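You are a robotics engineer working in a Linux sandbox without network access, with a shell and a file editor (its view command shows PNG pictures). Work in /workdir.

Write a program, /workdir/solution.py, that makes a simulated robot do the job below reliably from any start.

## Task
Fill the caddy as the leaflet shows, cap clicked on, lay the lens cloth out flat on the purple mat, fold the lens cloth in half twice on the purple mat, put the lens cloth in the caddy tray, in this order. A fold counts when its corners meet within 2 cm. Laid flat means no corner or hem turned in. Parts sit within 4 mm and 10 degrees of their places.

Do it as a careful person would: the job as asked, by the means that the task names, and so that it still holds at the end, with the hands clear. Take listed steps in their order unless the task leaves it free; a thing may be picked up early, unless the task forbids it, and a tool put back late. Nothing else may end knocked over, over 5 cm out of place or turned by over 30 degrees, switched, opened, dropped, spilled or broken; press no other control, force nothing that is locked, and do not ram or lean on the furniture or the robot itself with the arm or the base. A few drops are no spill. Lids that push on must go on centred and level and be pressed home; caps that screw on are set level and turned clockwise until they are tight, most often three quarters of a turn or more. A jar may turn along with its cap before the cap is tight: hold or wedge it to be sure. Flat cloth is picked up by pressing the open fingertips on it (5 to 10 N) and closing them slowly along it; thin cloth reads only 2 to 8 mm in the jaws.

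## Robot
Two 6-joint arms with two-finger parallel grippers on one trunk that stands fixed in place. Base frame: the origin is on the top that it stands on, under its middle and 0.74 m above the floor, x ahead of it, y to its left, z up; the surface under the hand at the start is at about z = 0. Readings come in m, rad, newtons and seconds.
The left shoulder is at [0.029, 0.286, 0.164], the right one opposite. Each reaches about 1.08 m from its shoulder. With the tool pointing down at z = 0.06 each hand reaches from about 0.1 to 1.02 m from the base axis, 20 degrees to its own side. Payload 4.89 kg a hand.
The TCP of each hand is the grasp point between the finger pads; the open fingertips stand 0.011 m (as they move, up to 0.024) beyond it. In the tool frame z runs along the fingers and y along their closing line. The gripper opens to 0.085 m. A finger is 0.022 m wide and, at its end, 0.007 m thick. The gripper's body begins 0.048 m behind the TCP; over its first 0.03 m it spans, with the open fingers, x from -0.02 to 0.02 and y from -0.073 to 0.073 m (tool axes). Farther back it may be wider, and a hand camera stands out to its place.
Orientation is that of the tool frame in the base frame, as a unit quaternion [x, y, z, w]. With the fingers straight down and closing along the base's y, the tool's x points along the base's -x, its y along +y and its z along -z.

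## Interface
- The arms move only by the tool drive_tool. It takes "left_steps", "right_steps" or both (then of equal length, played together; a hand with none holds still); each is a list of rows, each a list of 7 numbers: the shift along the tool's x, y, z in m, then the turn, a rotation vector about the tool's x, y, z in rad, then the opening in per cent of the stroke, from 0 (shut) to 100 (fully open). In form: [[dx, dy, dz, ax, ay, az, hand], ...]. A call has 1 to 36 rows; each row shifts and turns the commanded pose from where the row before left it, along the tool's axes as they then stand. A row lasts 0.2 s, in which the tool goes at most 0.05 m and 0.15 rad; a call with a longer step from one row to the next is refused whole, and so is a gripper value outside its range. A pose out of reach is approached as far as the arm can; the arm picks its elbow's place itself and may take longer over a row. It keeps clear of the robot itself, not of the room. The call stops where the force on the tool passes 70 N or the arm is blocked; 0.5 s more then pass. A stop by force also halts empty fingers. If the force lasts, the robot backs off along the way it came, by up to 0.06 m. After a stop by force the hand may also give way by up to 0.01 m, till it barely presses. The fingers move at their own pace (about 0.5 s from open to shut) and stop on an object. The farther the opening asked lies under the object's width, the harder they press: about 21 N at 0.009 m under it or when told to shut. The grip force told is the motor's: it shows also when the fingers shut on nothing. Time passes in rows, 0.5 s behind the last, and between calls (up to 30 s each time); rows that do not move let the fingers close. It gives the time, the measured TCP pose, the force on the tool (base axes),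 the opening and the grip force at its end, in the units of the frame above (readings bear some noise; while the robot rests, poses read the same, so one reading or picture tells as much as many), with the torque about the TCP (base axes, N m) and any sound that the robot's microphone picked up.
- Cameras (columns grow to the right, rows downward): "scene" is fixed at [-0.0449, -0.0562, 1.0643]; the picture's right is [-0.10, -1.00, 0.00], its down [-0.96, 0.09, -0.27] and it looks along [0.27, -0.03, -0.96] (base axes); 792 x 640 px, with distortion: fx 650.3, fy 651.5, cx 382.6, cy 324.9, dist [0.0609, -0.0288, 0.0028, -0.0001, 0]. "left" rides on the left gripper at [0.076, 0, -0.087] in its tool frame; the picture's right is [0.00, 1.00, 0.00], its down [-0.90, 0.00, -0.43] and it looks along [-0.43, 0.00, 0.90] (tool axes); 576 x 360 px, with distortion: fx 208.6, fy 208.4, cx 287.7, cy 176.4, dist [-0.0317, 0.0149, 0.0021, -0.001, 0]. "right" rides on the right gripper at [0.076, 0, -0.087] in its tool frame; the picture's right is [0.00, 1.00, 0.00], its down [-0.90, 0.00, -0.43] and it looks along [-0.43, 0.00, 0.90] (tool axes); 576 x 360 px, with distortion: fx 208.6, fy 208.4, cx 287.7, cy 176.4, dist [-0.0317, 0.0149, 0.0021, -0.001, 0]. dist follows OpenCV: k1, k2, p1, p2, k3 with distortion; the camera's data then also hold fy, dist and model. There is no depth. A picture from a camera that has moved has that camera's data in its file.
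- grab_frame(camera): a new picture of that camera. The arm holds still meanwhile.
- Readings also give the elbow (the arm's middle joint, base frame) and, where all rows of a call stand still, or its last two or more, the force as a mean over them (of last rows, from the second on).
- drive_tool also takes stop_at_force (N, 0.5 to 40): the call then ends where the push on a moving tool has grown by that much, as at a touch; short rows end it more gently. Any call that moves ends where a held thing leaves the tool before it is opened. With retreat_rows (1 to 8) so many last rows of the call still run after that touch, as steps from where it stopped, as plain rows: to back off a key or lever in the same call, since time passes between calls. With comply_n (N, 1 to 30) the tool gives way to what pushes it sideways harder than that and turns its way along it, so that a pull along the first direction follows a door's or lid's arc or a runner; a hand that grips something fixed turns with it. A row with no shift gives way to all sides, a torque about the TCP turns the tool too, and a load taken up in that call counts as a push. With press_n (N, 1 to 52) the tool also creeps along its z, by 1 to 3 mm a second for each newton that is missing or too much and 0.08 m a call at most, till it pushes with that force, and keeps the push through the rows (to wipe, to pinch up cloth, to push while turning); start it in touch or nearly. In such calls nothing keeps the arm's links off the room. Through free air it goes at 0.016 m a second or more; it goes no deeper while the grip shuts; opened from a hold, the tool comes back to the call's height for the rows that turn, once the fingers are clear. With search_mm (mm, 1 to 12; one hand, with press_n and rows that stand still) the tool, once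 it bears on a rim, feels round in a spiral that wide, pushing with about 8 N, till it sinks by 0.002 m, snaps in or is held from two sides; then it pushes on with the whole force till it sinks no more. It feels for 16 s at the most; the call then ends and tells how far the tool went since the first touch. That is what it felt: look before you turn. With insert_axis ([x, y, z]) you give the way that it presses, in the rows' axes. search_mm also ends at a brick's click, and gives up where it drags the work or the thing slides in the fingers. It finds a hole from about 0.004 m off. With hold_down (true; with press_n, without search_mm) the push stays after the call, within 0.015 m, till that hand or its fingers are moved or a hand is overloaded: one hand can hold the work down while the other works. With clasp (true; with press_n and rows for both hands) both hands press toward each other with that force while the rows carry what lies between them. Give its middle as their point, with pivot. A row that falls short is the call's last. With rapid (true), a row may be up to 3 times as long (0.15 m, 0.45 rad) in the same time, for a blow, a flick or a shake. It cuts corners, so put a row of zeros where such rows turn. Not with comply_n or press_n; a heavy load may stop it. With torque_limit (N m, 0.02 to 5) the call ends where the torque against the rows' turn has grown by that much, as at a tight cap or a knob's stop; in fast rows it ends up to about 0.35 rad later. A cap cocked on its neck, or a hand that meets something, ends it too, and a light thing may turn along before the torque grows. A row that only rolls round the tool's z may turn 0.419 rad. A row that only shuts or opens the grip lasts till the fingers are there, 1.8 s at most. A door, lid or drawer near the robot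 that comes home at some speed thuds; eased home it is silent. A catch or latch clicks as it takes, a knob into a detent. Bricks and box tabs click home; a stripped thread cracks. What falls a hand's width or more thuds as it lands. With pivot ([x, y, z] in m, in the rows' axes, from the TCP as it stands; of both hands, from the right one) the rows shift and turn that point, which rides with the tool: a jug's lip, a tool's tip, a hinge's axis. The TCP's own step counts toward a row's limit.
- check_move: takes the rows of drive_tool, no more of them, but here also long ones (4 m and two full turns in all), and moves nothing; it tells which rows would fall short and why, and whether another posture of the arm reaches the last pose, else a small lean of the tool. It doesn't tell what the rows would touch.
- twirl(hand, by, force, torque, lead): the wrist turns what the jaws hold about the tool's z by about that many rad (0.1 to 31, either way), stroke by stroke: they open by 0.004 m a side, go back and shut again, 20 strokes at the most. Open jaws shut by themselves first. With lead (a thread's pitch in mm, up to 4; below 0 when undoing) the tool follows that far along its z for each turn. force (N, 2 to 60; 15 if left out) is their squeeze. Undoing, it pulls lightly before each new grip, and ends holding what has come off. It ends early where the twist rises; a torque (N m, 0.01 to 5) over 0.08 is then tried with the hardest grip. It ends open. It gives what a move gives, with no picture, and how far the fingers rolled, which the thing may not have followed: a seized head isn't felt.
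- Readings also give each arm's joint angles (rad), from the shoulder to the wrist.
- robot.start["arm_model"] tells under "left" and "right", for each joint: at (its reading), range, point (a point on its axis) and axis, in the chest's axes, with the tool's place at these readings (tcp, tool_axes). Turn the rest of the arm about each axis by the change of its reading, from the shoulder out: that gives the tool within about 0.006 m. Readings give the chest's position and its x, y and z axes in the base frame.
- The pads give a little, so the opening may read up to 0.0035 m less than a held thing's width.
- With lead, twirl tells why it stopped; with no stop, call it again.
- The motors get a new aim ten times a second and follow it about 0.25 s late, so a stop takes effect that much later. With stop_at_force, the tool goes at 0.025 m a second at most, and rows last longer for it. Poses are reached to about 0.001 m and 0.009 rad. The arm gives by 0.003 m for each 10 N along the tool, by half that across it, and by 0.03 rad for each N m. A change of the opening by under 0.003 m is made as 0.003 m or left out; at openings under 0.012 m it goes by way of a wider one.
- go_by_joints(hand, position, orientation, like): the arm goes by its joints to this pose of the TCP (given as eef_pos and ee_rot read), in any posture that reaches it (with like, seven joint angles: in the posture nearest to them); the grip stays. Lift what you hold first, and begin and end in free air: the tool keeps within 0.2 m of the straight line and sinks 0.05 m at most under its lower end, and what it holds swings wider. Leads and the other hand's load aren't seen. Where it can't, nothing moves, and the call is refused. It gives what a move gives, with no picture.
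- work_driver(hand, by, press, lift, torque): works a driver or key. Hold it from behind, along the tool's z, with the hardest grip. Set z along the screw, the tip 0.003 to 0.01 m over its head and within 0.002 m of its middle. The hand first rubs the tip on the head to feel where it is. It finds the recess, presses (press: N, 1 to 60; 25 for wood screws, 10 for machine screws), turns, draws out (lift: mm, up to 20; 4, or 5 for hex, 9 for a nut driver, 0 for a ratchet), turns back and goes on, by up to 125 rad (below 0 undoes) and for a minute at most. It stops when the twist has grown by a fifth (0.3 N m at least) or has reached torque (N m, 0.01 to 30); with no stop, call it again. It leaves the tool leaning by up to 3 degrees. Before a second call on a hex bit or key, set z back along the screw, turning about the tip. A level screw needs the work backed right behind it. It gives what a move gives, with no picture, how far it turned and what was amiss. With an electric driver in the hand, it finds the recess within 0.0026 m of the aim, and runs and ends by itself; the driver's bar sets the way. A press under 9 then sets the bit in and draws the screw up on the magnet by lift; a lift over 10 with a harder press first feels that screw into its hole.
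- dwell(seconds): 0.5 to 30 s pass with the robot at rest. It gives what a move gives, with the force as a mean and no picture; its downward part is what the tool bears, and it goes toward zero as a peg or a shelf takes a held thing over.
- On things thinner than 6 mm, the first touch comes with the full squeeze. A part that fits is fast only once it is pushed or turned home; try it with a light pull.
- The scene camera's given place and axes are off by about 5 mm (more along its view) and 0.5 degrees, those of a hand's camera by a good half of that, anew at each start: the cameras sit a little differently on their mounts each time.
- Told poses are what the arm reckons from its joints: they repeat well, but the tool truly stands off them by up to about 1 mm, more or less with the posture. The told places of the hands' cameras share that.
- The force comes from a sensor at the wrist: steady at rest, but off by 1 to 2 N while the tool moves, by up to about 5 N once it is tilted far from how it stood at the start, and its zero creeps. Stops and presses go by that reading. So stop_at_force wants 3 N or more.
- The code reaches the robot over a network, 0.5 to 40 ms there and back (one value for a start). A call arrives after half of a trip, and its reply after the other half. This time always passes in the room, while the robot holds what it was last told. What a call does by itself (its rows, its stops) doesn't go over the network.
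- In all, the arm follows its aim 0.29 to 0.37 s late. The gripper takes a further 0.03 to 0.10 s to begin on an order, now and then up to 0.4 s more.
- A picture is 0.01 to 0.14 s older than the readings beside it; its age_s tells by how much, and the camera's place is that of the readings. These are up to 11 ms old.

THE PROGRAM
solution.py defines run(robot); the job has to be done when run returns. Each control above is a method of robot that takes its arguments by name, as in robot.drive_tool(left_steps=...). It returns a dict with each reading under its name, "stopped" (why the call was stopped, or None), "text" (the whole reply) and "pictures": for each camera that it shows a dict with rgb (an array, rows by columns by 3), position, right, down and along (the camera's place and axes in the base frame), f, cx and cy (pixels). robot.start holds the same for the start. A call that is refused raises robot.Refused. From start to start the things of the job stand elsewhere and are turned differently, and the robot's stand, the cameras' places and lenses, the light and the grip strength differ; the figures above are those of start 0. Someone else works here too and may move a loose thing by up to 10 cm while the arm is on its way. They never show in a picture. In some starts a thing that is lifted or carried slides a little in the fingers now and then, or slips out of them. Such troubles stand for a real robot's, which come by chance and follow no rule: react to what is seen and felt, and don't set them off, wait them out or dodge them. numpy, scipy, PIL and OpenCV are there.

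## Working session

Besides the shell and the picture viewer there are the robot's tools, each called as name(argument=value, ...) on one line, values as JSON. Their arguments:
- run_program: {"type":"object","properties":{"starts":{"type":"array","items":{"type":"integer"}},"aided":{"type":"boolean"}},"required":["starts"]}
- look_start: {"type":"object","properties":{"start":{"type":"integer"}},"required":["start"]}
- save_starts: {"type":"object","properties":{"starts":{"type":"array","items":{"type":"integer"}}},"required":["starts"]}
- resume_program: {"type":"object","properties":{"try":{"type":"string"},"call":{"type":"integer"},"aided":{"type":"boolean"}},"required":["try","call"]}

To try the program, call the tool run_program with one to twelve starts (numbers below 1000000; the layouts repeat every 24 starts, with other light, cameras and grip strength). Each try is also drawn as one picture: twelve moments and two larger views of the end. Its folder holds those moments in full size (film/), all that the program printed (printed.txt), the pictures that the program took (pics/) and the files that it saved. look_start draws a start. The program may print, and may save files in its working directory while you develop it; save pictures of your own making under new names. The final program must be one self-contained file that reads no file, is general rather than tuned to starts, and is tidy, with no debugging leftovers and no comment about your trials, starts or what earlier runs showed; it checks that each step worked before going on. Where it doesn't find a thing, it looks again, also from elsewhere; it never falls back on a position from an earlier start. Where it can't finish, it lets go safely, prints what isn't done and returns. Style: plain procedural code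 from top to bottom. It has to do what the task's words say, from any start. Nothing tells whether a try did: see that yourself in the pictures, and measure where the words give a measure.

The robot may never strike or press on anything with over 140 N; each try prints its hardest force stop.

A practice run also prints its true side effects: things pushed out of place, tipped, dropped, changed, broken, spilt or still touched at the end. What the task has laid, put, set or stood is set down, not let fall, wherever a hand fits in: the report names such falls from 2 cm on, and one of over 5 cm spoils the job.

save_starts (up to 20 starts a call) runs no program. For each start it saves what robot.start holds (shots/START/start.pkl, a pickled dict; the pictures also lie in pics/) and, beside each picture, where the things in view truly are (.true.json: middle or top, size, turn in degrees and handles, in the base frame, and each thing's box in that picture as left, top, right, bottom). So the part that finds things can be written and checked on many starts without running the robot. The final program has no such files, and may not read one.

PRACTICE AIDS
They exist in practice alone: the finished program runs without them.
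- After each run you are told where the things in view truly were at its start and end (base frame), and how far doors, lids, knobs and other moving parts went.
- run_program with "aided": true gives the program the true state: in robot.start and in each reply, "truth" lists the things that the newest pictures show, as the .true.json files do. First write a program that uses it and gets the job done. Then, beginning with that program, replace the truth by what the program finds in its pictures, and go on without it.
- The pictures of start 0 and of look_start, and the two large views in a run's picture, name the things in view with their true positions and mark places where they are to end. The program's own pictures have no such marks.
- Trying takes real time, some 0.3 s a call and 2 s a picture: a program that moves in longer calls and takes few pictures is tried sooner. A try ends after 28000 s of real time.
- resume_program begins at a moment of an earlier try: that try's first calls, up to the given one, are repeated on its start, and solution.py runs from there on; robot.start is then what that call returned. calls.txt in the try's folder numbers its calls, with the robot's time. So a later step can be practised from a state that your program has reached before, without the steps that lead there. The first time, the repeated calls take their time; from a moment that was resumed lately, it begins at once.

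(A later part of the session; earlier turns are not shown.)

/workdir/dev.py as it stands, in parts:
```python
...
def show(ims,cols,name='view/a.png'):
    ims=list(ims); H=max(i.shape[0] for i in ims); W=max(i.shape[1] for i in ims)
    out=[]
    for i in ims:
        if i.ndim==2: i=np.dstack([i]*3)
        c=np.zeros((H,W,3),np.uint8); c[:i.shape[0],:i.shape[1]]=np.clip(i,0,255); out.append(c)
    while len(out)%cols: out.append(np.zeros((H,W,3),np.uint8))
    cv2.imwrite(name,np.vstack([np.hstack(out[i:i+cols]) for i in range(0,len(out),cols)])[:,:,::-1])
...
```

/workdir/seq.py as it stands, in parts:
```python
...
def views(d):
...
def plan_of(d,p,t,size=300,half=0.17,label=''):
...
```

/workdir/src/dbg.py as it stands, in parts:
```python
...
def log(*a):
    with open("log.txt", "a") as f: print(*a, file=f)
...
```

```bash
cd /workdir; for d in runs/035_start*; do echo "== $d"; grep -E "VARIANT|area|STOP|TROUBLE|\[view\]" $d/log.txt | sed -e 's/.*open \([0-9.]*\) top \([0-9]*\)/   open \1 top \2/' | tr '\n' ' ' | sed -e 's/VARIANT/\nV/g' -e 's/  */ /g' | cut -c1-330; echo; done
```

```text
== runs/035_start0
 open 0.28 top 55 area 0.246 lacks [213, 180, 61, 78, 152, 158] 
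V flat6 False open 0.40 top 49 area 0.393 lacks [153, 119, 13, 4, 107, 240] 
V flat6 False open 0.93 top 28 area 0.929 lacks [21, 15, 12, 2, 16, 9] 
V flat6 True #83 t=153 STOP stopped in row 2 (left hand): the held thing left the tool; the commanded pose is now the measured one [] open 0.90 top 28 area 0.892 lacks [13, 32, 10, 33, 4, -5] 
V tilt6 True open 0.82 top 30 area 0.827 lacks [10, 29, 25, 29, 27, 15] 
V tilt9 True open 0.81 top 30 area 0.801 lacks [3, 38, 16, 86, 39, 4] 
V plain True open 0.78 top 30 area 0.760 lacks [3, 40, 88, 45, 52, 1] open 0.83 top 30 area 0.833 lacks [9, 24, 29, 40, 33, 3] 
V tilt4near True open 0.86 top 28 area 0.857 lacks [19, 35, 6, 54, 29, 10] 
V flat6 True open 0.85 top 29 area 0.842 lacks [31, 36, 13, 33, 26, 10] 
V tilt6 True open 0.76 top 29 area 0.758 lacks [18, 56, 11, 108, 41, -4] 
V tilt9 True #253 t=459 STOP stopped in row 2 (right hand): the held thing left the tool; the commanded pose is now the measured one [] open 0.81 top 24 area 0.806 lacks [20, 30, 38, 47, 50, 9] 
V plain True open 0.48 top 47 area 0.458 lacks [150, 83, 136, 31, 178, 18] #282 t=518 STOP stopped in row 1 (right hand): the held thing left the tool; the commanded pose is now the measured one [] open 0.56 top 27 area 0.542 lacks [169, 80, 27, 6, 94, 48] 

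== runs/035_start13
 open 0.32 top 50 area 0.294 lacks [231, 141, 78, 38, 168, 93] 
V tilt9 False #51 t=86 STOP stopped in row 2 (left hand): the held thing left the tool; the commanded pose is now the measured one [] open 0.32 top 56 area 0.309 lacks [173, 124, 128, 17, 177, 95] 
V tilt9 False #72 t=118 STOP stopped in row 2 (left hand): the held thing left the tool; the commanded pose is now the measured one [] open 0.44 top 35 area 0.411 lacks [139, 106, 97, 65, 145, 38] 
V tilt9 False open 0.84 top 30 area 0.859 lacks [31, 46, 12, 58, 33, 10] 
V tilt9 True #101 t=173 STOP stopped in row 2 (left hand): the held thing left the tool; the commanded pose is now the measured one [] #117 t=200 STOP stopped in row 2 (right hand): the held thing left the tool; the commanded pose is now the measured one [] open 0.92 top 22 area 0.917 lacks [6, 28, 27, 25, 19, 10] #125 t=214 STO
V plain True open 0.86 top 29 area 0.851 lacks [4, 34, 8, 64, 27, 10] open 0.89 top 20 area 0.892 lacks [10, 20, 8, 28, 18, 9] 
V tilt4near True open 0.93 top 36 area 0.921 lacks [7, 38, 5, 44, -2, -7] open 0.94 top 17 area 0.938 lacks [9, 29, 6, 7, -3, 14] 
V flat6 True open 0.90 top 25 area 0.907 lacks [6, 25, 2, 33, 15, 15] open 0.94 top 24 area 0.937 lacks [4, 14, 5, 7, 5, 12] 
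V tilt6 True open 0.88 top 29 area 0.874 lacks [12, 29, 24, 16, 14, 9] 
V tilt9 True open 0.88 top 29 area 0.878 lacks [12, 32, 17, 25, 15, 14] 

== runs/035_start15
 open 0.27 top 57 area 0.245 lacks [215, 147, 53, 35, 144, 190] 
V tilt4near False open 0.60 top 39 area 0.603 lacks [121, 66, 3, 14, 86, 102] 
V tilt4near False open 0.76 top 30 area 0.760 lacks [3, 35, 69, 37, 47, 10] 
V tilt4near True open 0.84 top 30 area 0.821 lacks [15, 33, 11, 44, 36, 26] 
V flat6 True open 0.83 top 29 area 0.821 lacks [11, 21, 13, 38, 33, 15] 
V tilt6 True #119 t=226 STOP stopped in row 2 (right hand): the held thing left the tool; the commanded pose is now the measured one [] open 0.72 top 26 area 0.726 lacks [14, 51, 66, 44, 43, 12] 
V tilt9 False open 0.69 top 27 area 0.682 lacks [6, 47, 96, 60, 63, 2] 
V tilt9 False #180 t=332 STOP stopped in row 2 (right hand): the held thing left the tool; the commanded pose is now the measured one [] open 0.79 top 30 area 0.784 lacks [53, 51, -2, 32, 38, 46] 
V tilt9 True open 0.90 top 27 area 0.899 lacks [11, 23, 24, 9, 19, 16] 
V plain True open 0.84 top 28 area 0.830 lacks [7, 46, 5, 72, 32, 22] #228 t=415 STOP stopped in row 2 (left hand): the held thing left the tool; the commanded pose is now the measured one [] open 0.90 top 23 area 0.896 lacks [5, 19, 5, 25, 15, 14] 
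V tilt4near True open 0.86 top 27 area 0.858 lacks [1, 46, 51, 12, 14, 20] 
V flat6 True #258 t=472 STOP stopped in row 2 (left hand): the held thing left the tool; the commanded pose is now the measured one [] open 0.92 top 28 area 0.920 lacks [3, 17, 0, 63, 32, 1] #283 t=517 STOP stopped in row 2 (left hand): the held thing left the tool; the commanded pose is now the measured one [] open 0.93 top 28 

== runs/035_start21
 open 0.33 top 56 area 0.317 lacks [207, 144, 40, 25, 115, 150] 
V tilt6 False open 0.51 top 38 area 0.494 lacks [19, 116, 20, 21, 95, 213] 
V tilt6 False open 0.76 top 32 area 0.759 lacks [3, 70, 78, 28, 45, 50] 
V tilt6 True open 0.91 top 27 area 0.915 lacks [33, 21, 0, 30, 31, 8] open 0.94 top 21 area 0.942 lacks [5, 14, -1, 26, 13, 8] 
V tilt9 True open 0.90 top 26 area 0.891 lacks [7, 16, 51, 8, 31, 0] 
V plain True open 0.89 top 27 area 0.885 lacks [20, 27, -1, 63, 38, 8] #149 t=273 STOP stopped in row 2 (right hand): the held thing left the tool; the commanded pose is now the measured one [] open 0.88 top 22 area 0.885 lacks [-2, 20, 4, 63, 37, 15] 
V tilt4near True open 0.90 top 22 area 0.915 lacks [10, 17, 15, 17, 17, 6] open 0.90 top 21 area 0.913 lacks [10, 13, 17, 5, 13, 6] 
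V flat6 True open 0.82 top 27 area 0.811 lacks [5, 29, 34, 59, 46, 11] 
V tilt6 True open 0.79 top 26 area 0.780 lacks [4, 44, 65, 35, 32, 8] 
V tilt9 True open 0.80 top 30 area 0.796 lacks [-6, 38, 30, 87, 46, 12] 
V plain True open 0.41 top 35 area 0.402 lacks [12, 59, 218, 124, 146, -10] open 0.42 top 26 area 0.403 lacks [26, 69, 236, 140, 134, -30] 

== runs/035_start22
 open 0.29 top 50 area 0.267 lacks [215, 132, 28, 38, 136, 184] 
V tilt9 False open 0.39 top 41 area 0.379 lacks [137, 111, 41, 23, 131, 183] 
V tilt9 False open 0.89 top 22 area 0.902 lacks [11, 20, 13, 23, 19, 8] 
V tilt9 True #81 t=146 STOP stopped in row 1 (right hand): the force on the tool passed its limit at 70 N (the readings are from after the stop); the commanded pose is now the measured one [] open 0.78 top 29 area 0.787 lacks [13, 13, 31, 76, 69, -5] 
V plain True open 0.82 top 28 area 0.819 lacks [17, 46, -2, 62, 30, 26] open 0.86 top 26 area 0.869 lacks [21, 32, -1, 18, 14, 28] 
V tilt4near True open 0.94 top 16 area 0.951 lacks [3, 16, 13, 5, 4, 7] open 0.96 top 14 area 0.970 lacks [-1, 9, 11, 3, 5, 6] 
V flat6 True open 0.91 top 24 area 0.919 lacks [7, 20, -1, 32, 13, 9] open 0.94 top 22 area 0.947 lacks [4, 13, -1, 12, 6, 11] 
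V tilt6 True open 0.91 top 30 area 0.915 lacks [4, 15, 48, 0, 24, 2] open 0.93 top 27 area 0.937 lacks [3, 13, 23, 2, 12, 8] 
V tilt9 True open 0.86 top 30 area 0.865 lacks [0, 34, 0, 91, 32, -2] 
V plain True open 0.88 top 29 area 0.872 lacks [0, 40, 86, 0, 31, 10] #265 t=492 STOP stopped in row 2 (right hand): the held thing left the tool; the commanded pose is now the measured one [] open 0.89 top 27 area 0.901 lacks [11, 28, 51, 0, 22, 7] 

== runs/035_start23
 open 0.35 top 49 area 0.327 lacks [210, 141, 57, 27, 137, 152] 
V plain False open 0.52 top 39 area 0.512 lacks [137, 75, 30, 53, 132, 69] 
V plain False open 0.84 top 33 area 0.842 lacks [18, 30, 67, 9, 44, 8] 
V plain True open 0.76 top 34 area 0.762 lacks [18, 61, 26, 88, 38, 8] #94 t=168 STOP stopped in row 2 (left hand): the held thing left the tool; the commanded pose is now the measured one [] open 0.83 top 31 area 0.831 lacks [32, 30, 27, 6, 27, 16] 
V tilt4near True open 0.70 top 32 area 0.710 lacks [4, 62, 65, 83, 42, 5] 
V flat6 False open 0.87 top 30 area 0.869 lacks [46, 40, 6, 33, 24, 2] 
V flat6 True open 0.88 top 28 area 0.891 lacks [39, 38, 17, 15, 18, 7] 
V tilt6 True open 0.89 top 26 area 0.887 lacks [24, 44, 6, 40, 14, 11] 
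V tilt9 True open 0.80 top 32 area 0.804 lacks [23, 54, 53, 42, 29, 2] 
V plain True #207 t=359 STOP stopped in row 2 (right hand): the held thing left the tool; the commanded pose is now the measured one [] open 0.81 top 25 area 0.808 lacks [6, 70, 36, 87, 34, 18] #229 t=399 STOP stopped in row 2 (right hand): the held thing left the tool; the commanded pose is now the measured one [] open 0.84 top
V tilt4near True open 0.80 top 26 area 0.806 lacks [-7, 71, 90, 29, 13, 9] 
V flat6 True #259 t=457 STOP stopped in row 2 (right hand): the held thing left the tool; the commanded pose is now the measured one [] open 0.43 top 35 area 0.421 lacks [5, 107, 165, 222, 86, -16] 

== runs/035_start3
 open 0.25 top 48 area 0.234 lacks [217, 178, 55, 50, 127, 153] 
V flat6 False open 0.88 top 24 area 0.892 lacks [13, 3, 48, 1, 47, 5] 
V flat6 True open 0.91 top 22 area 0.916 lacks [7, 8, 10, 19, 24, 10] open 0.95 top 18 area 0.957 lacks [4, 9, 3, 15, 12, 8] 
V tilt6 True open 0.91 top 22 area 0.915 lacks [10, 22, -2, 25, 9, 10] open 0.92 top 21 area 0.925 lacks [12, 20, -2, 11, 3, 12] 
V tilt9 True #114 t=197 STOP stopped in row 1 (right hand): the force on the tool passed its limit at 70 N (the readings are from after the stop); the commanded pose is now the measured one [] open 0.88 top 29 area 0.877 lacks [15, 26, 68, 0, 35, 1] 
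V plain True open 0.85 top 30 area 0.852 lacks [10, 43, 1, 97, 36, -3] open 0.88 top 28 area 0.880 lacks [3, 19, 3, 54, 26, 3] 
V tilt4near True open 0.89 top 31 area 0.888 lacks [-1, 14, 14, 33, 20, 4] 
V flat6 True open 0.93 top 20 area 0.939 lacks [12, 4, -2, 29, 27, 3] open 0.95 top 19 area 0.956 lacks [8, 0, -2, 12, 14, 2] 
V tilt6 True open 0.91 top 24 area 0.923 lacks [4, 8, 16, 2, 17, 15] open 0.94 top 23 area 0.940 lacks [3, 7, 12, -1, 9, 11] 
V tilt9 True #257 t=446 STOP stopped in row 2 (right hand): the held thing left the tool; the commanded pose is now the measured one [] open 0.90 top 29 area 0.903 lacks [4, 29, -5, 57, 15, 3] #266 t=462 STOP stopped in row 2 (right hand): the held thing left the tool; the commanded pose is now the measured one [] open 0.91 top 
V plain True open 0.86 top 24 area 0.860 lacks [2, 22, 69, 0, 35, 7] #296 t=521 STOP stopped in row 2 (right hand): the held thing left the tool; the commanded pose is now the measured one [] open 0.90 top 21 area 0.908 lacks [2, 8, 17, 6, 23, 18] 

== runs/035_start4
 open 0.31 top 53 area 0.300 lacks [217, 134, 48, 30, 144, 168] 
V tilt6 False open 0.57 top 47 area 0.566 lacks [139, 81, 43, 47, 117, 43] 
V tilt6 False open 0.76 top 29 area 0.757 lacks [11, 46, 102, 56, 73, 8] 
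V tilt6 True #90 t=162 STOP stopped in row 2 (right hand): the held thing left the tool; the commanded pose is now the measured one [] open 0.74 top 29 area 0.733 lacks [18, 38, 41, 76, 63, 11] 
V tilt9 False #100 t=185 STOP stopped in row 2 (right hand): the held thing left the tool; the commanded pose is now the measured one [] open 0.75 top 29 area 0.751 lacks [6, 55, 85, 65, 56, 10] 
V tilt9 True #124 t=233 STOP stopped in row 2 (left hand): the held thing left the tool; the commanded pose is now the measured one [] open 0.89 top 22 area 0.898 lacks [7, 39, 7, 44, 19, 23] 
V plain True #148 t=276 STOP stopped in row 1 (right hand): the held thing left the tool; the commanded pose is now the measured one [] open 0.88 top 27 area 0.888 lacks [3, 35, 73, 7, 34, 13] #171 t=322 STOP stopped in row 2 (right hand): the held thing left the tool; the commanded pose is now the measured one [] open 0.92 top 
V tilt4near True open 0.88 top 28 area 0.881 lacks [7, 43, 12, 43, 7, 8] 
V flat6 True open 0.85 top 29 area 0.840 lacks [6, 27, 21, 33, 25, 13] 
V tilt6 True open 0.82 top 29 area 0.824 lacks [9, 40, 6, 90, 39, 4] 
V tilt9 True #262 t=501 STOP stopped in row 2 (left hand): the held thing left the tool; the commanded pose is now the measured one [] open 0.83 top 30 area 0.843 lacks [6, 37, 22, 61, 28, 3] 

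== runs/035_start7
 open 0.28 top 48 area 0.268 lacks [228, 168, 86, 64, 183, 164] 
V flat6 False open 0.30 top 43 area 0.260 lacks [232, 158, 13, 53, 113, 149] 
V flat6 False #58 t=105 STOP stopped in row 2 (left hand): the held thing left the tool; the commanded pose is now the measured one [] open 0.46 top 39 area 0.450 lacks [17, 65, -10, 30, 144, 226] 
V flat6 False #95 t=163 STOP stopped in row 2 (left hand): the held thing left the tool; the commanded pose is now the measured one [] open 0.88 top 23 area 0.887 lacks [12, 17, 13, 24, 29, 16] 
V flat6 True open 0.88 top 25 area 0.898 lacks [-3, 22, 44, 23, 33, 15] 
V tilt6 True #136 t=239 STOP stopped in row 2 (left hand): the held thing left the tool; the commanded pose is now the measured one [] open 0.87 top 23 area 0.882 lacks [8, 22, 20, 24, 23, 12] 
V tilt9 True open 0.77 top 31 area 0.767 lacks [-1, 34, 45, 68, 38, -4] 
V plain True open 0.87 top 28 area 0.887 lacks [6, 20, -5, 52, 34, 21] open 0.86 top 20 area 0.873 lacks [21, 29, -5, 37, 29, 29] 
V tilt4near True #191 t=344 STOP stopped in row 1 (left hand): the force on the tool passed its limit at 70 N (the readings are from after the stop); the commanded pose is now the measured one [] open 0.95 top 14 area 0.949 lacks [2, 15, 11, 4, 3, 8] open 0.95 top 13 area 0.958 lacks [2, 9, 7, 2, 3, 7] 
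V flat6 True #220 t=394 STOP stopped in row 2 (right hand): the held thing left the tool; the commanded pose is now the measured one [] open 0.91 top 26 area 0.914 lacks [12, 25, 0, 38, 8, -4] open 0.92 top 17 area 0.935 lacks [16, 24, 1, 7, -1, 9] 
V tilt6 True open 0.75 top 31 area 0.743 lacks [22, 56, 56, 54, 38, 4] 
V tilt9 False open 0.86 top 22 area 0.863 lacks [17, 12, 3, 37, 35, 7] 

== runs/035_start8
 open 0.30 top 49 area 0.288 lacks [148, 130, 48, 94, 196, 195] 
V tilt6 False open 0.35 top 65 area 0.333 lacks [101, 107, 7, 65, 166, 238] 
V tilt6 False open 0.57 top 35 area 0.554 lacks [10, 49, 182, 25, 103, -9] 
V tilt6 False open 0.89 top 22 area 0.910 lacks [6, 25, 1, 27, 10, 14] 
V tilt6 True #100 t=188 STOP stopped in row 2 (left hand): the held thing left the tool; the commanded pose is now the measured one [] open 0.90 top 23 area 0.915 lacks [9, 19, 16, 4, 8, 9] open 0.91 top 25 area 0.923 lacks [18, 17, 11, 6, 11, 6] 
V tilt9 True #144 t=269 STOP stopped in row 2 (left hand): the held thing left the tool; the commanded pose is now the measured one [] open 0.92 top 18 area 0.928 lacks [0, 13, 0, 24, 8, 6] open 0.93 top 16 area 0.940 lacks [0, 9, 0, 11, 4, 8] 
V plain True #160 t=300 STOP stopped in row 1 (left hand): the force on the tool passed its limit at 70 N (the readings are from after the stop); the commanded pose is now the measured one [] open 0.83 top 28 area 0.830 lacks [9, 39, 84, 21, 46, 7] #180 t=338 STOP stopped in row 2 (right hand): the held thing left the tool; the 
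V tilt4near True open 0.87 top 25 area 0.878 lacks [4, 17, 25, 13, 19, 10] 
V flat6 True open 0.88 top 21 area 0.889 lacks [14, 16, 17, 26, 28, 7] 
V tilt6 True open 0.80 top 30 area 0.793 lacks [2, 49, 26, 90, 32, 0] 
V tilt9 True #261 t=492 STOP stopped in row 2 (right hand): the held thing left the tool; the commanded pose is now the measured one [] open 0.80 top 30 area 0.798 lacks [-1, 35, 44, 54, 31, 1] 
```

```bash
cd /workdir && cat seq.py plan.py dev.py; cat /tmp/t3.py
```

```text
# seq.py RUN: list the views with the action before each
exec(open('dev.py').read())
import re
def views(d):
    out=[]; last='out'
    for l in open(d+'/log.txt'):
        if l.startswith('[taut]'): last='spread'
        elif l.startswith('[drawn]'): last='drawn'
        elif l.startswith('[hang]'): last='fold'
        elif l.startswith('[pinch]'): last='miss'
        elif l.startswith('[view]'): out.append((last,int(re.search(r'#(\d+)',l)[1]))); last='?'
    return [(a,k,n,p,t) for (a,k),(n,p,t,r) in zip(out,pics(d,'view_cloth'))]
def plan_of(d,p,t,size=300,half=0.17,label=''):
    c=tr(t,'lens cloth'); m=np.mean(c['own_corners'],0)[:2]; cell=2*half/size
    g=plan_grid(m,(half,half),cell)[:size,:size]
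    im=from_above(p,p['rgb'],g,0.004).astype(float); 
    y=yellow(p)>0.5; im=np.clip(im*205/np.median(p['rgb'][...,0][y]),0,255); im=np.clip((im-90)*1.6+40,0,255).astype(np.uint8)
    for k in c['own_corners']:
        ij=((np.array(k[:2])-g[0,0])/cell).astype(int); cv2.circle(im,(int(ij[1]),int(ij[0])),2,(255,0,0),-1)
        cv2.putText(im,'%.0f'%(1000*k[2]),(int(ij[1])+4,int(ij[0])),0,0.4,(255,0,0),1)
    cv2.putText(im,label+' %.2f'%c['lies_open'],(size//5,size//2),0,0.5,(255,0,0),1)
    return im
if __name__=='__main__' and len(sys.argv)>1:
    ims=[]
    for d in runs(sys.argv[1]):
        for a,k,n,p,t in views(d):
            if a in sys.argv[2].split(',') and tr(t,'lens cloth')['lies_open']>float(sys.argv[3]):
                ims.append(plan_of(d,p,t,int(sys.argv[5]) if len(sys.argv)>5 else 280,label='%s:%s #%d'%(d.split('start')[-1],n[:3],k)))
    print(len(ims)); show(ims,int(sys.argv[4]))
# plan.py RUNPREFIX tag cols [size]: plan views of the cloth with true corners
exec(open('dev.py').read())
ims=[]; size=int(sys.argv[4]) if len(sys.argv)>4 else 380; cols=int(sys.argv[3])
for d in (runs(sys.argv[1]) if '/' not in sys.argv[1] else sys.argv[1].split(',')):
    fs=sorted(glob.glob(d+'/state_*.pkl')); mat=pickle.load(open(fs[-1],'rb'))['mat']
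    row=[]
    for n,p,t,r in pics(d,''):
        if not any(k in n for k in sys.argv[2].split(',')): continue
        c=tr(t,'lens cloth'); cell=0.42/size
        m=mat[:2].copy()
        if 'tray' in n: m+=[-0.05,-0.29]
        g=plan_grid(m,(0.21,0.21),cell)[:size,:size]
        im=from_above(p,p['rgb'],g,0.004).copy()
        if c:
            for k in c['own_corners']:
                ij=((np.array(k[:2])-g[0,0])/cell).astype(int); cv2.circle(im,(int(ij[1]),int(ij[0])),2,(255,0,0),-1)
        cv2.putText(im,d.split('start')[-1]+':'+n[:3]+(' %.2f'%c['lies_open'] if c else ''),(3,14),0,0.5,(255,0,0),1)
        row.append(im)
    if len(sys.argv)>5: row=eval('row['+sys.argv[5]+']')
    while len(row)%cols and '/' not in sys.argv[1]: row.append(np.zeros((size,size,3),np.uint8))
    ims+=row
show(ims,cols)
import pickle,glob,sys,os,json
for _f in ('motion','cam','see','room','find'): exec(open(f'src/{_f}.py').read())
def load(d,tag):
    return pickle.load(open(sorted(glob.glob(f'{d}/v*{tag}*.pkl'))[0],'rb'))
def tr(t,name):
    for x in t or []:
        if x['name']==name: return x
def runs(p): return sorted(glob.glob(f'runs/{p}_*'),key=lambda f:int(f.split('start')[-1].split('_')[0]))
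def show(ims,cols,name='view/a.png'):
    ims=list(ims); H=max(i.shape[0] for i in ims); W=max(i.shape[1] for i in ims)
    out=[]
    for i in ims:
        if i.ndim==2: i=np.dstack([i]*3)
        c=np.zeros((H,W,3),np.uint8); c[:i.shape[0],:i.shape[1]]=np.clip(i,0,255); out.append(c)
    while len(out)%cols: out.append(np.zeros((H,W,3),np.uint8))
    cv2.imwrite(name,np.vstack([np.hstack(out[i:i+cols]) for i in range(0,len(out),cols)])[:,:,::-1])
NM={'brush':'dust brush','tube':'swab tube','bottle':'mist bottle','cap':'mist bottle cap'}
def pics(d,tag=''):
    for f in sorted(glob.glob(f'{d}/v*{tag}*.pkl')):
        p,t,r=pickle.load(open(f,'rb'))
        yield os.path.basename(f)[1:-4],(remounted(p,p['mount']) if p.get('mount') is not None else p),t,r
exec(open('dev.py').read())
d=runs(sys.argv[1])[0]
ims={'left':[],'right':[]}
for n,p,t,r in pics(d,'_k'):
    im=cv2.resize(p['rgb'][110:290,168:408],(360,270),interpolation=cv2.INTER_CUBIC); cv2.putText(im,n,(3,14),0,0.5,(255,0,0),1); ims[n.split('_')[1]].append(im)
k=int(sys.argv[2]); out=[]
for i in range(0,len(ims['left']),k): out+=ims['left'][i:i+k]+ims['right'][i:i+k]
show(out,k)
```

```bash
cd /workdir && cat > /tmp/t7.py <<'E'
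exec(open('dev.py').read())
import re
exec(open('seq.py').read().split("if __name__")[0])
ims=[]
for d in [f'runs/035_start{s}' for s in sys.argv[1].split(',')]:
    names=[]; cur=''
    for l in open(d+'/log.txt'):
        if l.startswith('VARIANT'): cur=l.split()[1]
        elif l.startswith('[drawn]'): cur='STRETCH'
        elif l.startswith('[view]'): names.append(cur); cur='out'
    for nm,(a,k,n,p,t) in zip(names,views(d)):
        ims.append(plan_of(d,p,t,280,label='%s:%s #%d'%(d.split('start')[-1],nm,k)))
show(ims,6)
E
python3 /tmp/t7.py 3,22 && echo ok
```

```text
ok
```

View /workdir/view/a.png

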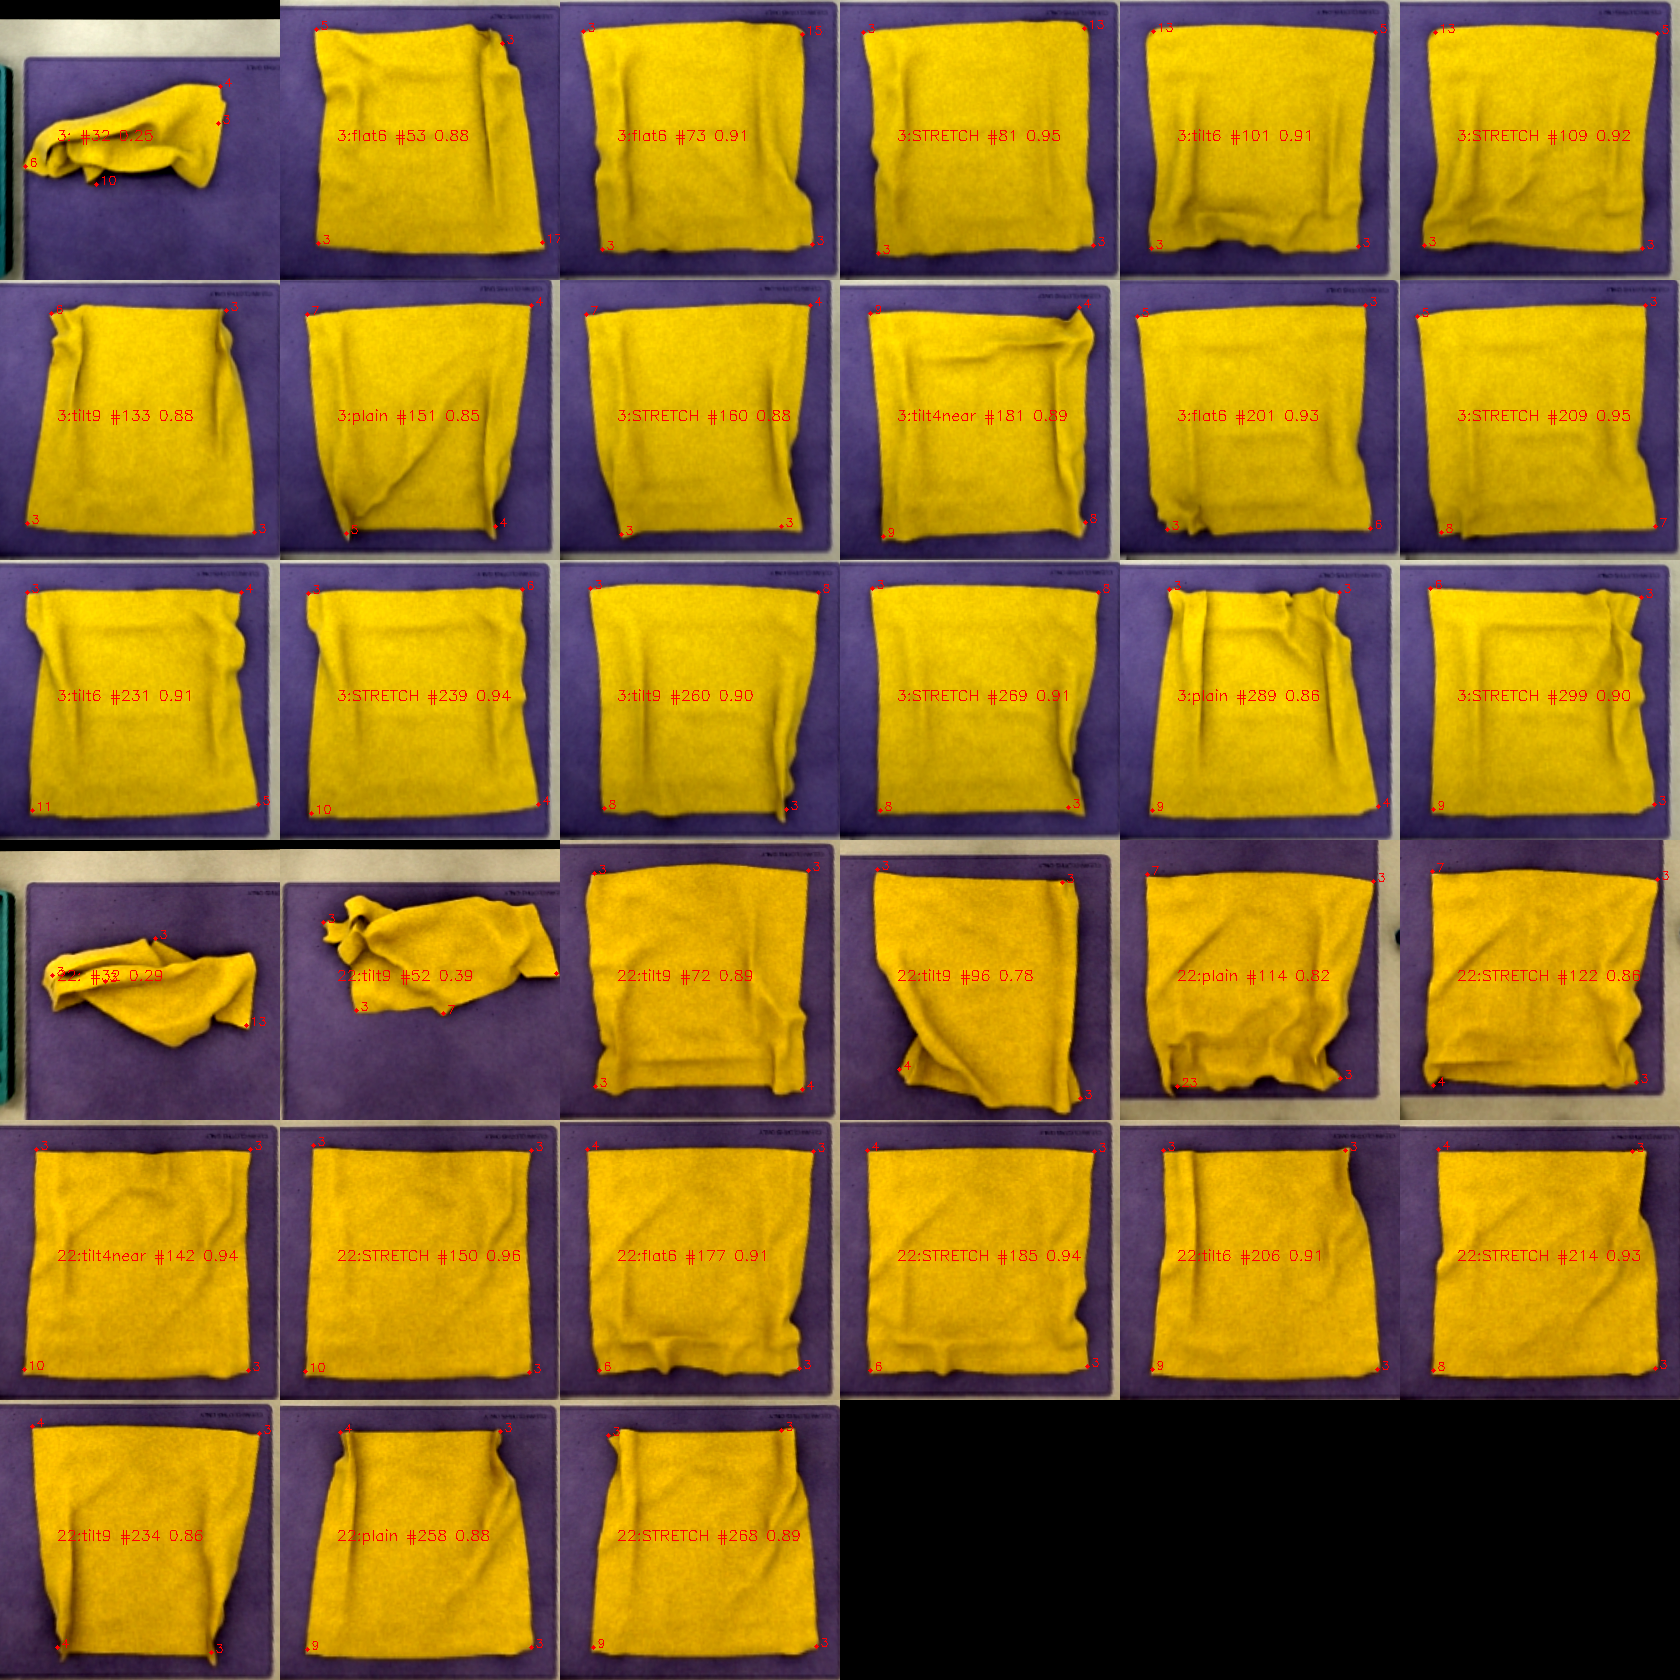

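```bash
cd /workdir && ls runs | sed 's/_start.*//' | uniq -c | tr '\n' ' '; echo; for r in 019 020 021 022 023 026 030; do d=$(ls -d runs/${r}_* | head -1); echo "=== $d"; awk '/^def debug_part/{f=1} f' $d/solution.py | grep -v "^_STATE" | sed -n '7,75p' | cut -c1-190; done 2>/dev/null | head -330
```

```text
      1 003       1 004       1 005       3 006       5 007       3 008       1 009       1 010       1 011       8 012       6 013       6 014       6 015       1 016       1 017       1 018       1 019       1 020      10 021       1 022       1 023       1 024       1 025       1 026       1 027       1 028       1 029       1 030       1 031       1 032      10 033       1 034      10 035 
=== runs/019_start3





def run(robot):
    begin(_Robot(robot)); restore()
    try:
        y = -0.085
        qs = {"left": pose([0.428, y, TOUCH], np.pi, (-0.15, 0)), "right": pose([0.303, y, TOUCH], 0.0, (0.15, 0))}
        op = {h: 0.04 for h in HANDS}
        drive({h: [at_height(here(h), 0.2), at_height(q, 0.14)] for h, q in qs.items()}, grip=op)
        pinch({h: (q, np.zeros(2)) for h, q in qs.items()}, op)
        q0 = {h: here(h) for h in HANDS}
        def at_(dy, z): return {h: at_height(q + [0, dy, 0, 0, 0, 0], z) for h, q in q0.items()}
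        move_pair(at_(0, 0.17), at_(-0.07, 0.17), step=0.015, hold=2); say("hang")
        move_pair(at_(-0.07, 0.15), at_(0.06, 0.05), at_(0.08, TOUCH + 0.005), step=0.015); say("laid")
        release(HANDS)
        line = view_cloth(); say("view"); log("area %.4f" % area_of(line))
        mid = line.mean(0); top = line[:, 1].max()
        q = pose([mid[0], top - 0.018, TOUCH], 0.0)
        travel("right", at_height(q, 0.14), grip=0.05)
        pinch({"right": (q, np.zeros(2))}, {"right": 0.05})
        go("right", at_height(q, 0.2), step=0.015, hold=2); say("hang"); snap("scene", "hang")
        tray = placed(S["caddy"], TRAY)
        go("right", pose([*(tray + [0, -0.075]), 0.2], 0.0), step=0.02, hold=2); snap("scene", "hang")
        go("right", pose([*(tray + [0, -0.075]), 0.15], 0.0), pose([*(tray + [0, 0.035]), 0.055], 0.0), pose([*(tray + [0, 0.055]), TOUCH + 0.008], 0.0), step=0.015); say("laid")
        release(["right"])
        travel("right", pose([*(tray + [0.03, 0]), 0.2], 0.0), 0.14); snap("right", "tray"); say("view")
        travel("right", pose([*(tray + [0.03, 0.03]), 0.16], 1.57), 0.14); snap("right", "close")
    except Trouble as e:
        print("TROUBLE", e)
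    say("end")

_CALL0 = 206
=== runs/020_start3





def run(robot):
    begin(_Robot(robot)); restore()
    try:
        line = view_cloth()
        mid = line.mean(0); top = np.median(line[(np.abs(line[:, 0] - mid[0]) < 0.02) & (line[:, 1] > mid[1]), 1])
        log(mid, top)
        q = pose([mid[0], top - 0.02, TOUCH], 0.0)
        travel("right", at_height(q, 0.06), 0.1, grip=0.056); snap("right", "before")
        pinch({"right": (q, np.zeros(2))}, {"right": 0.056}); snap("right", "pinched")
        go("right", pose([q[0], q[1] - 0.02, 0.12], 0.0), pose([q[0], q[1] - 0.06, 0.2], 0.0), step=0.015, hold=2); say("hang"); snap("scene", "hang")
        tray = placed(S["caddy"], TRAY)
        go("right", pose([*(tray + [0, -0.075]), 0.2], 0.0), step=0.02, hold=2); say("over")
        go("right", pose([*(tray + [0, -0.075]), 0.15], 0.0), pose([*(tray + [0, 0.035]), 0.055], 0.0), pose([*(tray + [0, 0.055]), TOUCH + 0.008], 0.0), step=0.015); say("laid")
        release(["right"])
        travel("right", pose([*(tray + [0.03, 0]), 0.2], 0.0), 0.14); snap("right", "tray"); say("view")
        travel("right", pose([*(tray + [0.03, 0.03]), 0.16], 1.57), 0.14); snap("right", "close")
    except Trouble as e:
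        print("TROUBLE", e)
    say("end")

_CALL0 = 220
=== runs/021_start0





def run(robot):
    begin(_Robot(robot))
    try:
        find_mat(); say("mat"); log(np.round(S["mat"], 4), np.round(1000 * S["mount"]["right"], 1))
        lay_flat()
    except Trouble as e:
        print("TROUBLE", e)
    say("end")

=== runs/022_start3





def try_pinch(hand, xy, heading, opening, push, stepsize):
    q = pose([*xy, TOUCH], heading)
    travel(hand, at_height(q, 0.05), 0.06, grip=opening)
    go(hand, at_height(q, TOUCH + 0.006))
    still([hand], [opening] * 4, press_n=push)
    c0 = np.array(T("lens cloth")["own_corners"])[:, :2]
    z0, f0 = here(hand)[2], force(hand)[2]
    rows = list(np.arange(opening - stepsize, 0.0115, -stepsize)) + [0.0, 0.0]
    still([hand], rows, press_n=push)
    z1, w1, f1 = here(hand)[2], width(hand), force(hand)[2]
    c1 = np.array(T("lens cloth")["own_corners"])[:, :2]
    go(hand, at_height(here(hand), 0.04), hold=1, step=0.01)
    log("try", xy, heading, "op", opening, "N", push, "step", stepsize, "z %.1f %.1f f %.1f %.1f w %.1f -> %.1f ridge %.0f" % (1000 * z0, 1000 * z1, f0, f1, 1000 * w1, 1000 * width(hand), 10
    go(hand, at_height(here(hand), TOUCH + 0.004), step=0.01)
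    still([hand], [0.0] * 2, press_n=push)
    still([hand], [opening + 0.015] * 2, press_n=push)
    go(hand, at_height(here(hand), 0.05))


def run(robot):
    begin(_Robot(robot)); restore()
    try:
        view_cloth()
        try_pinch("right", (0.495, -0.17), 0.0, 0.03, 6, 0.1)
        try_pinch("right", (0.495, -0.085), 0.0, 0.03, 6, 0.004)
        try_pinch("right", (0.495, 0.0), 0.0, 0.03, 12, 0.1)
        try_pinch("right", (0.41, 0.04), -1.57, 0.045, 6, 0.1)
        try_pinch("right", (0.33, 0.04), -1.57, 0.045, 6, 0.004)
        try_pinch("right", (0.41, -0.21), -1.57, 0.045, 3, 0.1)
        try_pinch("right", (0.33, -0.21), -1.57, 0.045, 12, 0.1)
        try_pinch("right", (0.40, -0.085), -1.57, 0.02, 6, 0.004)
        view_cloth(); say("view")
    except Trouble as e:
        print("TROUBLE", e)
    say("end")

_CALL0 = 186
=== runs/023_start3





def pinch2(goals, opening):
    hands = list(goals)
    drive({h: [at_height(here(h), max(0.14, here(h)[2])), at_height(q, 0.12), at_height(q, TOUCH + 0.006)] for h, q in goals.items()}, grip=opening)
    still(hands, [opening] * 5, press_n=6)
    log("press", [(round(1000 * here(h)[2], 1), force(h)[2]) for h in hands])
    still(hands, [0.0] * 2, press_n=6)
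    drive({h: [at_height(here(h), 0.045)] for h in hands}, hold=1); say("pinch")


def run(robot):
    begin(_Robot(robot)); restore()
    try:
        view_cloth()
        pinch2({"left": pose([0.384, 0.038, TOUCH], -1.54), "right": pose([0.391, -0.209, TOUCH], -1.54)}, 0.031)
        middle, span, turn = pair_now()
        S["hold"] = {h: here(h)[3] - turn for h in HANDS}
        move_pair(pair_at(middle, 0.17, span, turn), pair_at(on_mat(0.09, 0.01), 0.17, span, 0.0), step=0.02, hold=2); say("hang")
        move_pair(pair_at(on_mat(0.09, 0.01), 0.15, span, 0.0), pair_at(on_mat(-0.04, 0.01), 0.05, span, 0.0), pair_at(on_mat(-0.06, 0.01), TOUCH + 0.004, span, 0.0), step=0.015); say("laid"
        release(HANDS)
        line = view_cloth(); say("view"); log("area %.4f" % area_of(line), line.min(0), line.max(0))
        mid = line.mean(0)
        for k in range(2):
            q = pose([line[:, 0].min() + 0.045, mid[1], TOUCH], 0.0)
            travel("right", at_height(q, TOUCH + 0.012), 0.1, grip=0.04)
            still(["right"], [0.04] * 6, press_n=4); say("press")
            go("right", shifted("right", [-0.008, 0, 0]), step=0.004, press_n=4); say("slid")
            go("right", at_height(here("right"), 0.1)); say("up")
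            travel("right", pose([line[:, 0].max() - 0.03, mid[1], 0.1], 3.14, (-0.3, 0)), 0.1, grip=STROKE); snap("right", "close")
            line = view_cloth(); say("view"); log("area %.4f" % area_of(line), line.min(0), line.max(0))
    except Trouble as e:
        print("TROUBLE", e)
    say("end")

_CALL0 = 194
=== runs/026_start13





def corners():
    return np.array(T("lens cloth")["own_corners"])


def run(robot):
    begin(_Robot(robot)); restore()
    view_cloth()
    for k, tests in ((1, ((3, 0.004, 0, 0), (6, 0.004, 0, 0), (6, 0.012, 0, 0), (12, 0.004, 0, 0), (6, 0.001, 0, 0))), (0, ((6, 0.004, 0.3, 0), (6, 0.004, -0.3, 0), (6, 0.004, 0, 0.3), (6, 0
        for n, step, lx, ly in tests:
            c = corners(); inward = unit(c[:, :2].mean(0) - c[k, :2])
            lean = lx * inward + ly * across(inward)
            q = pose([*(c[k, :2] + 0.028 * inward - 0.024 * lean), TOUCH + 0.003], angle_of(inward), lean)
            travel("right", at_height(q, 0.05), 0.06, grip=0.0)
            go("right", q)
            press_down(["right"], n)
            out = "N %d step %.3f lean %.1f %.1f z %.1f" % (n, step, lx, ly, 1000 * here("right")[2])
            for d in (0.012, -0.012):
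                c0, p0 = corners()[k], here("right")[:2]
                go("right", shifted("right", [*(d * inward), 0]), step=step, press_n=n)
                f = force("right")
                out += " | hand %.1f cloth %.1f ft %.1f fn %.1f" % (1000 * (here("right")[:2] - p0) @ inward, 1000 * (corners()[k] - c0)[:2] @ inward, f[:2] @ inward, f[2])
            log(out)
            go("right", at_height(here("right"), 0.05))
    view_cloth()
    say("end")

_CALL0 = 133
=== runs/030_start13





def corners():
    return np.array(T("lens cloth")["own_corners"])


def run(robot):
    begin(_Robot(robot)); restore()
    try:
        for opening in (0.036, 0.036, 0.04, 0.045, 0.04, 0.033):
            smooth(view_cloth())
            line = view_cloth(); say("view")
            goals = fold_pinches(line)
            c0 = corners()
            drive({h: [at_height(here(h), 0.2), at_height(q, 0.14)] for h, q in goals.items()}, grip=opening)
            pinch(goals, opening)
            d = 1000 * (corners() - c0)[:, 0]
            log("ROW", opening, "right near %.0f far %.0f off %.1f | left near %.0f far %.0f off %.1f" % (d[1], -d[2], 1000 * (goals["right"][0] - c0[1:3, 0].mean()), d[0], -d[3], 1000 * (go
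            snap("left", "held"); snap("right", "held")
            drive({h: [at_height(here(h), TOUCH + 0.004)] for h in HANDS})
            release(HANDS)
    except Trouble as e:
        print("TROUBLE", e)
    say("end")

_CALL0 = 133
```

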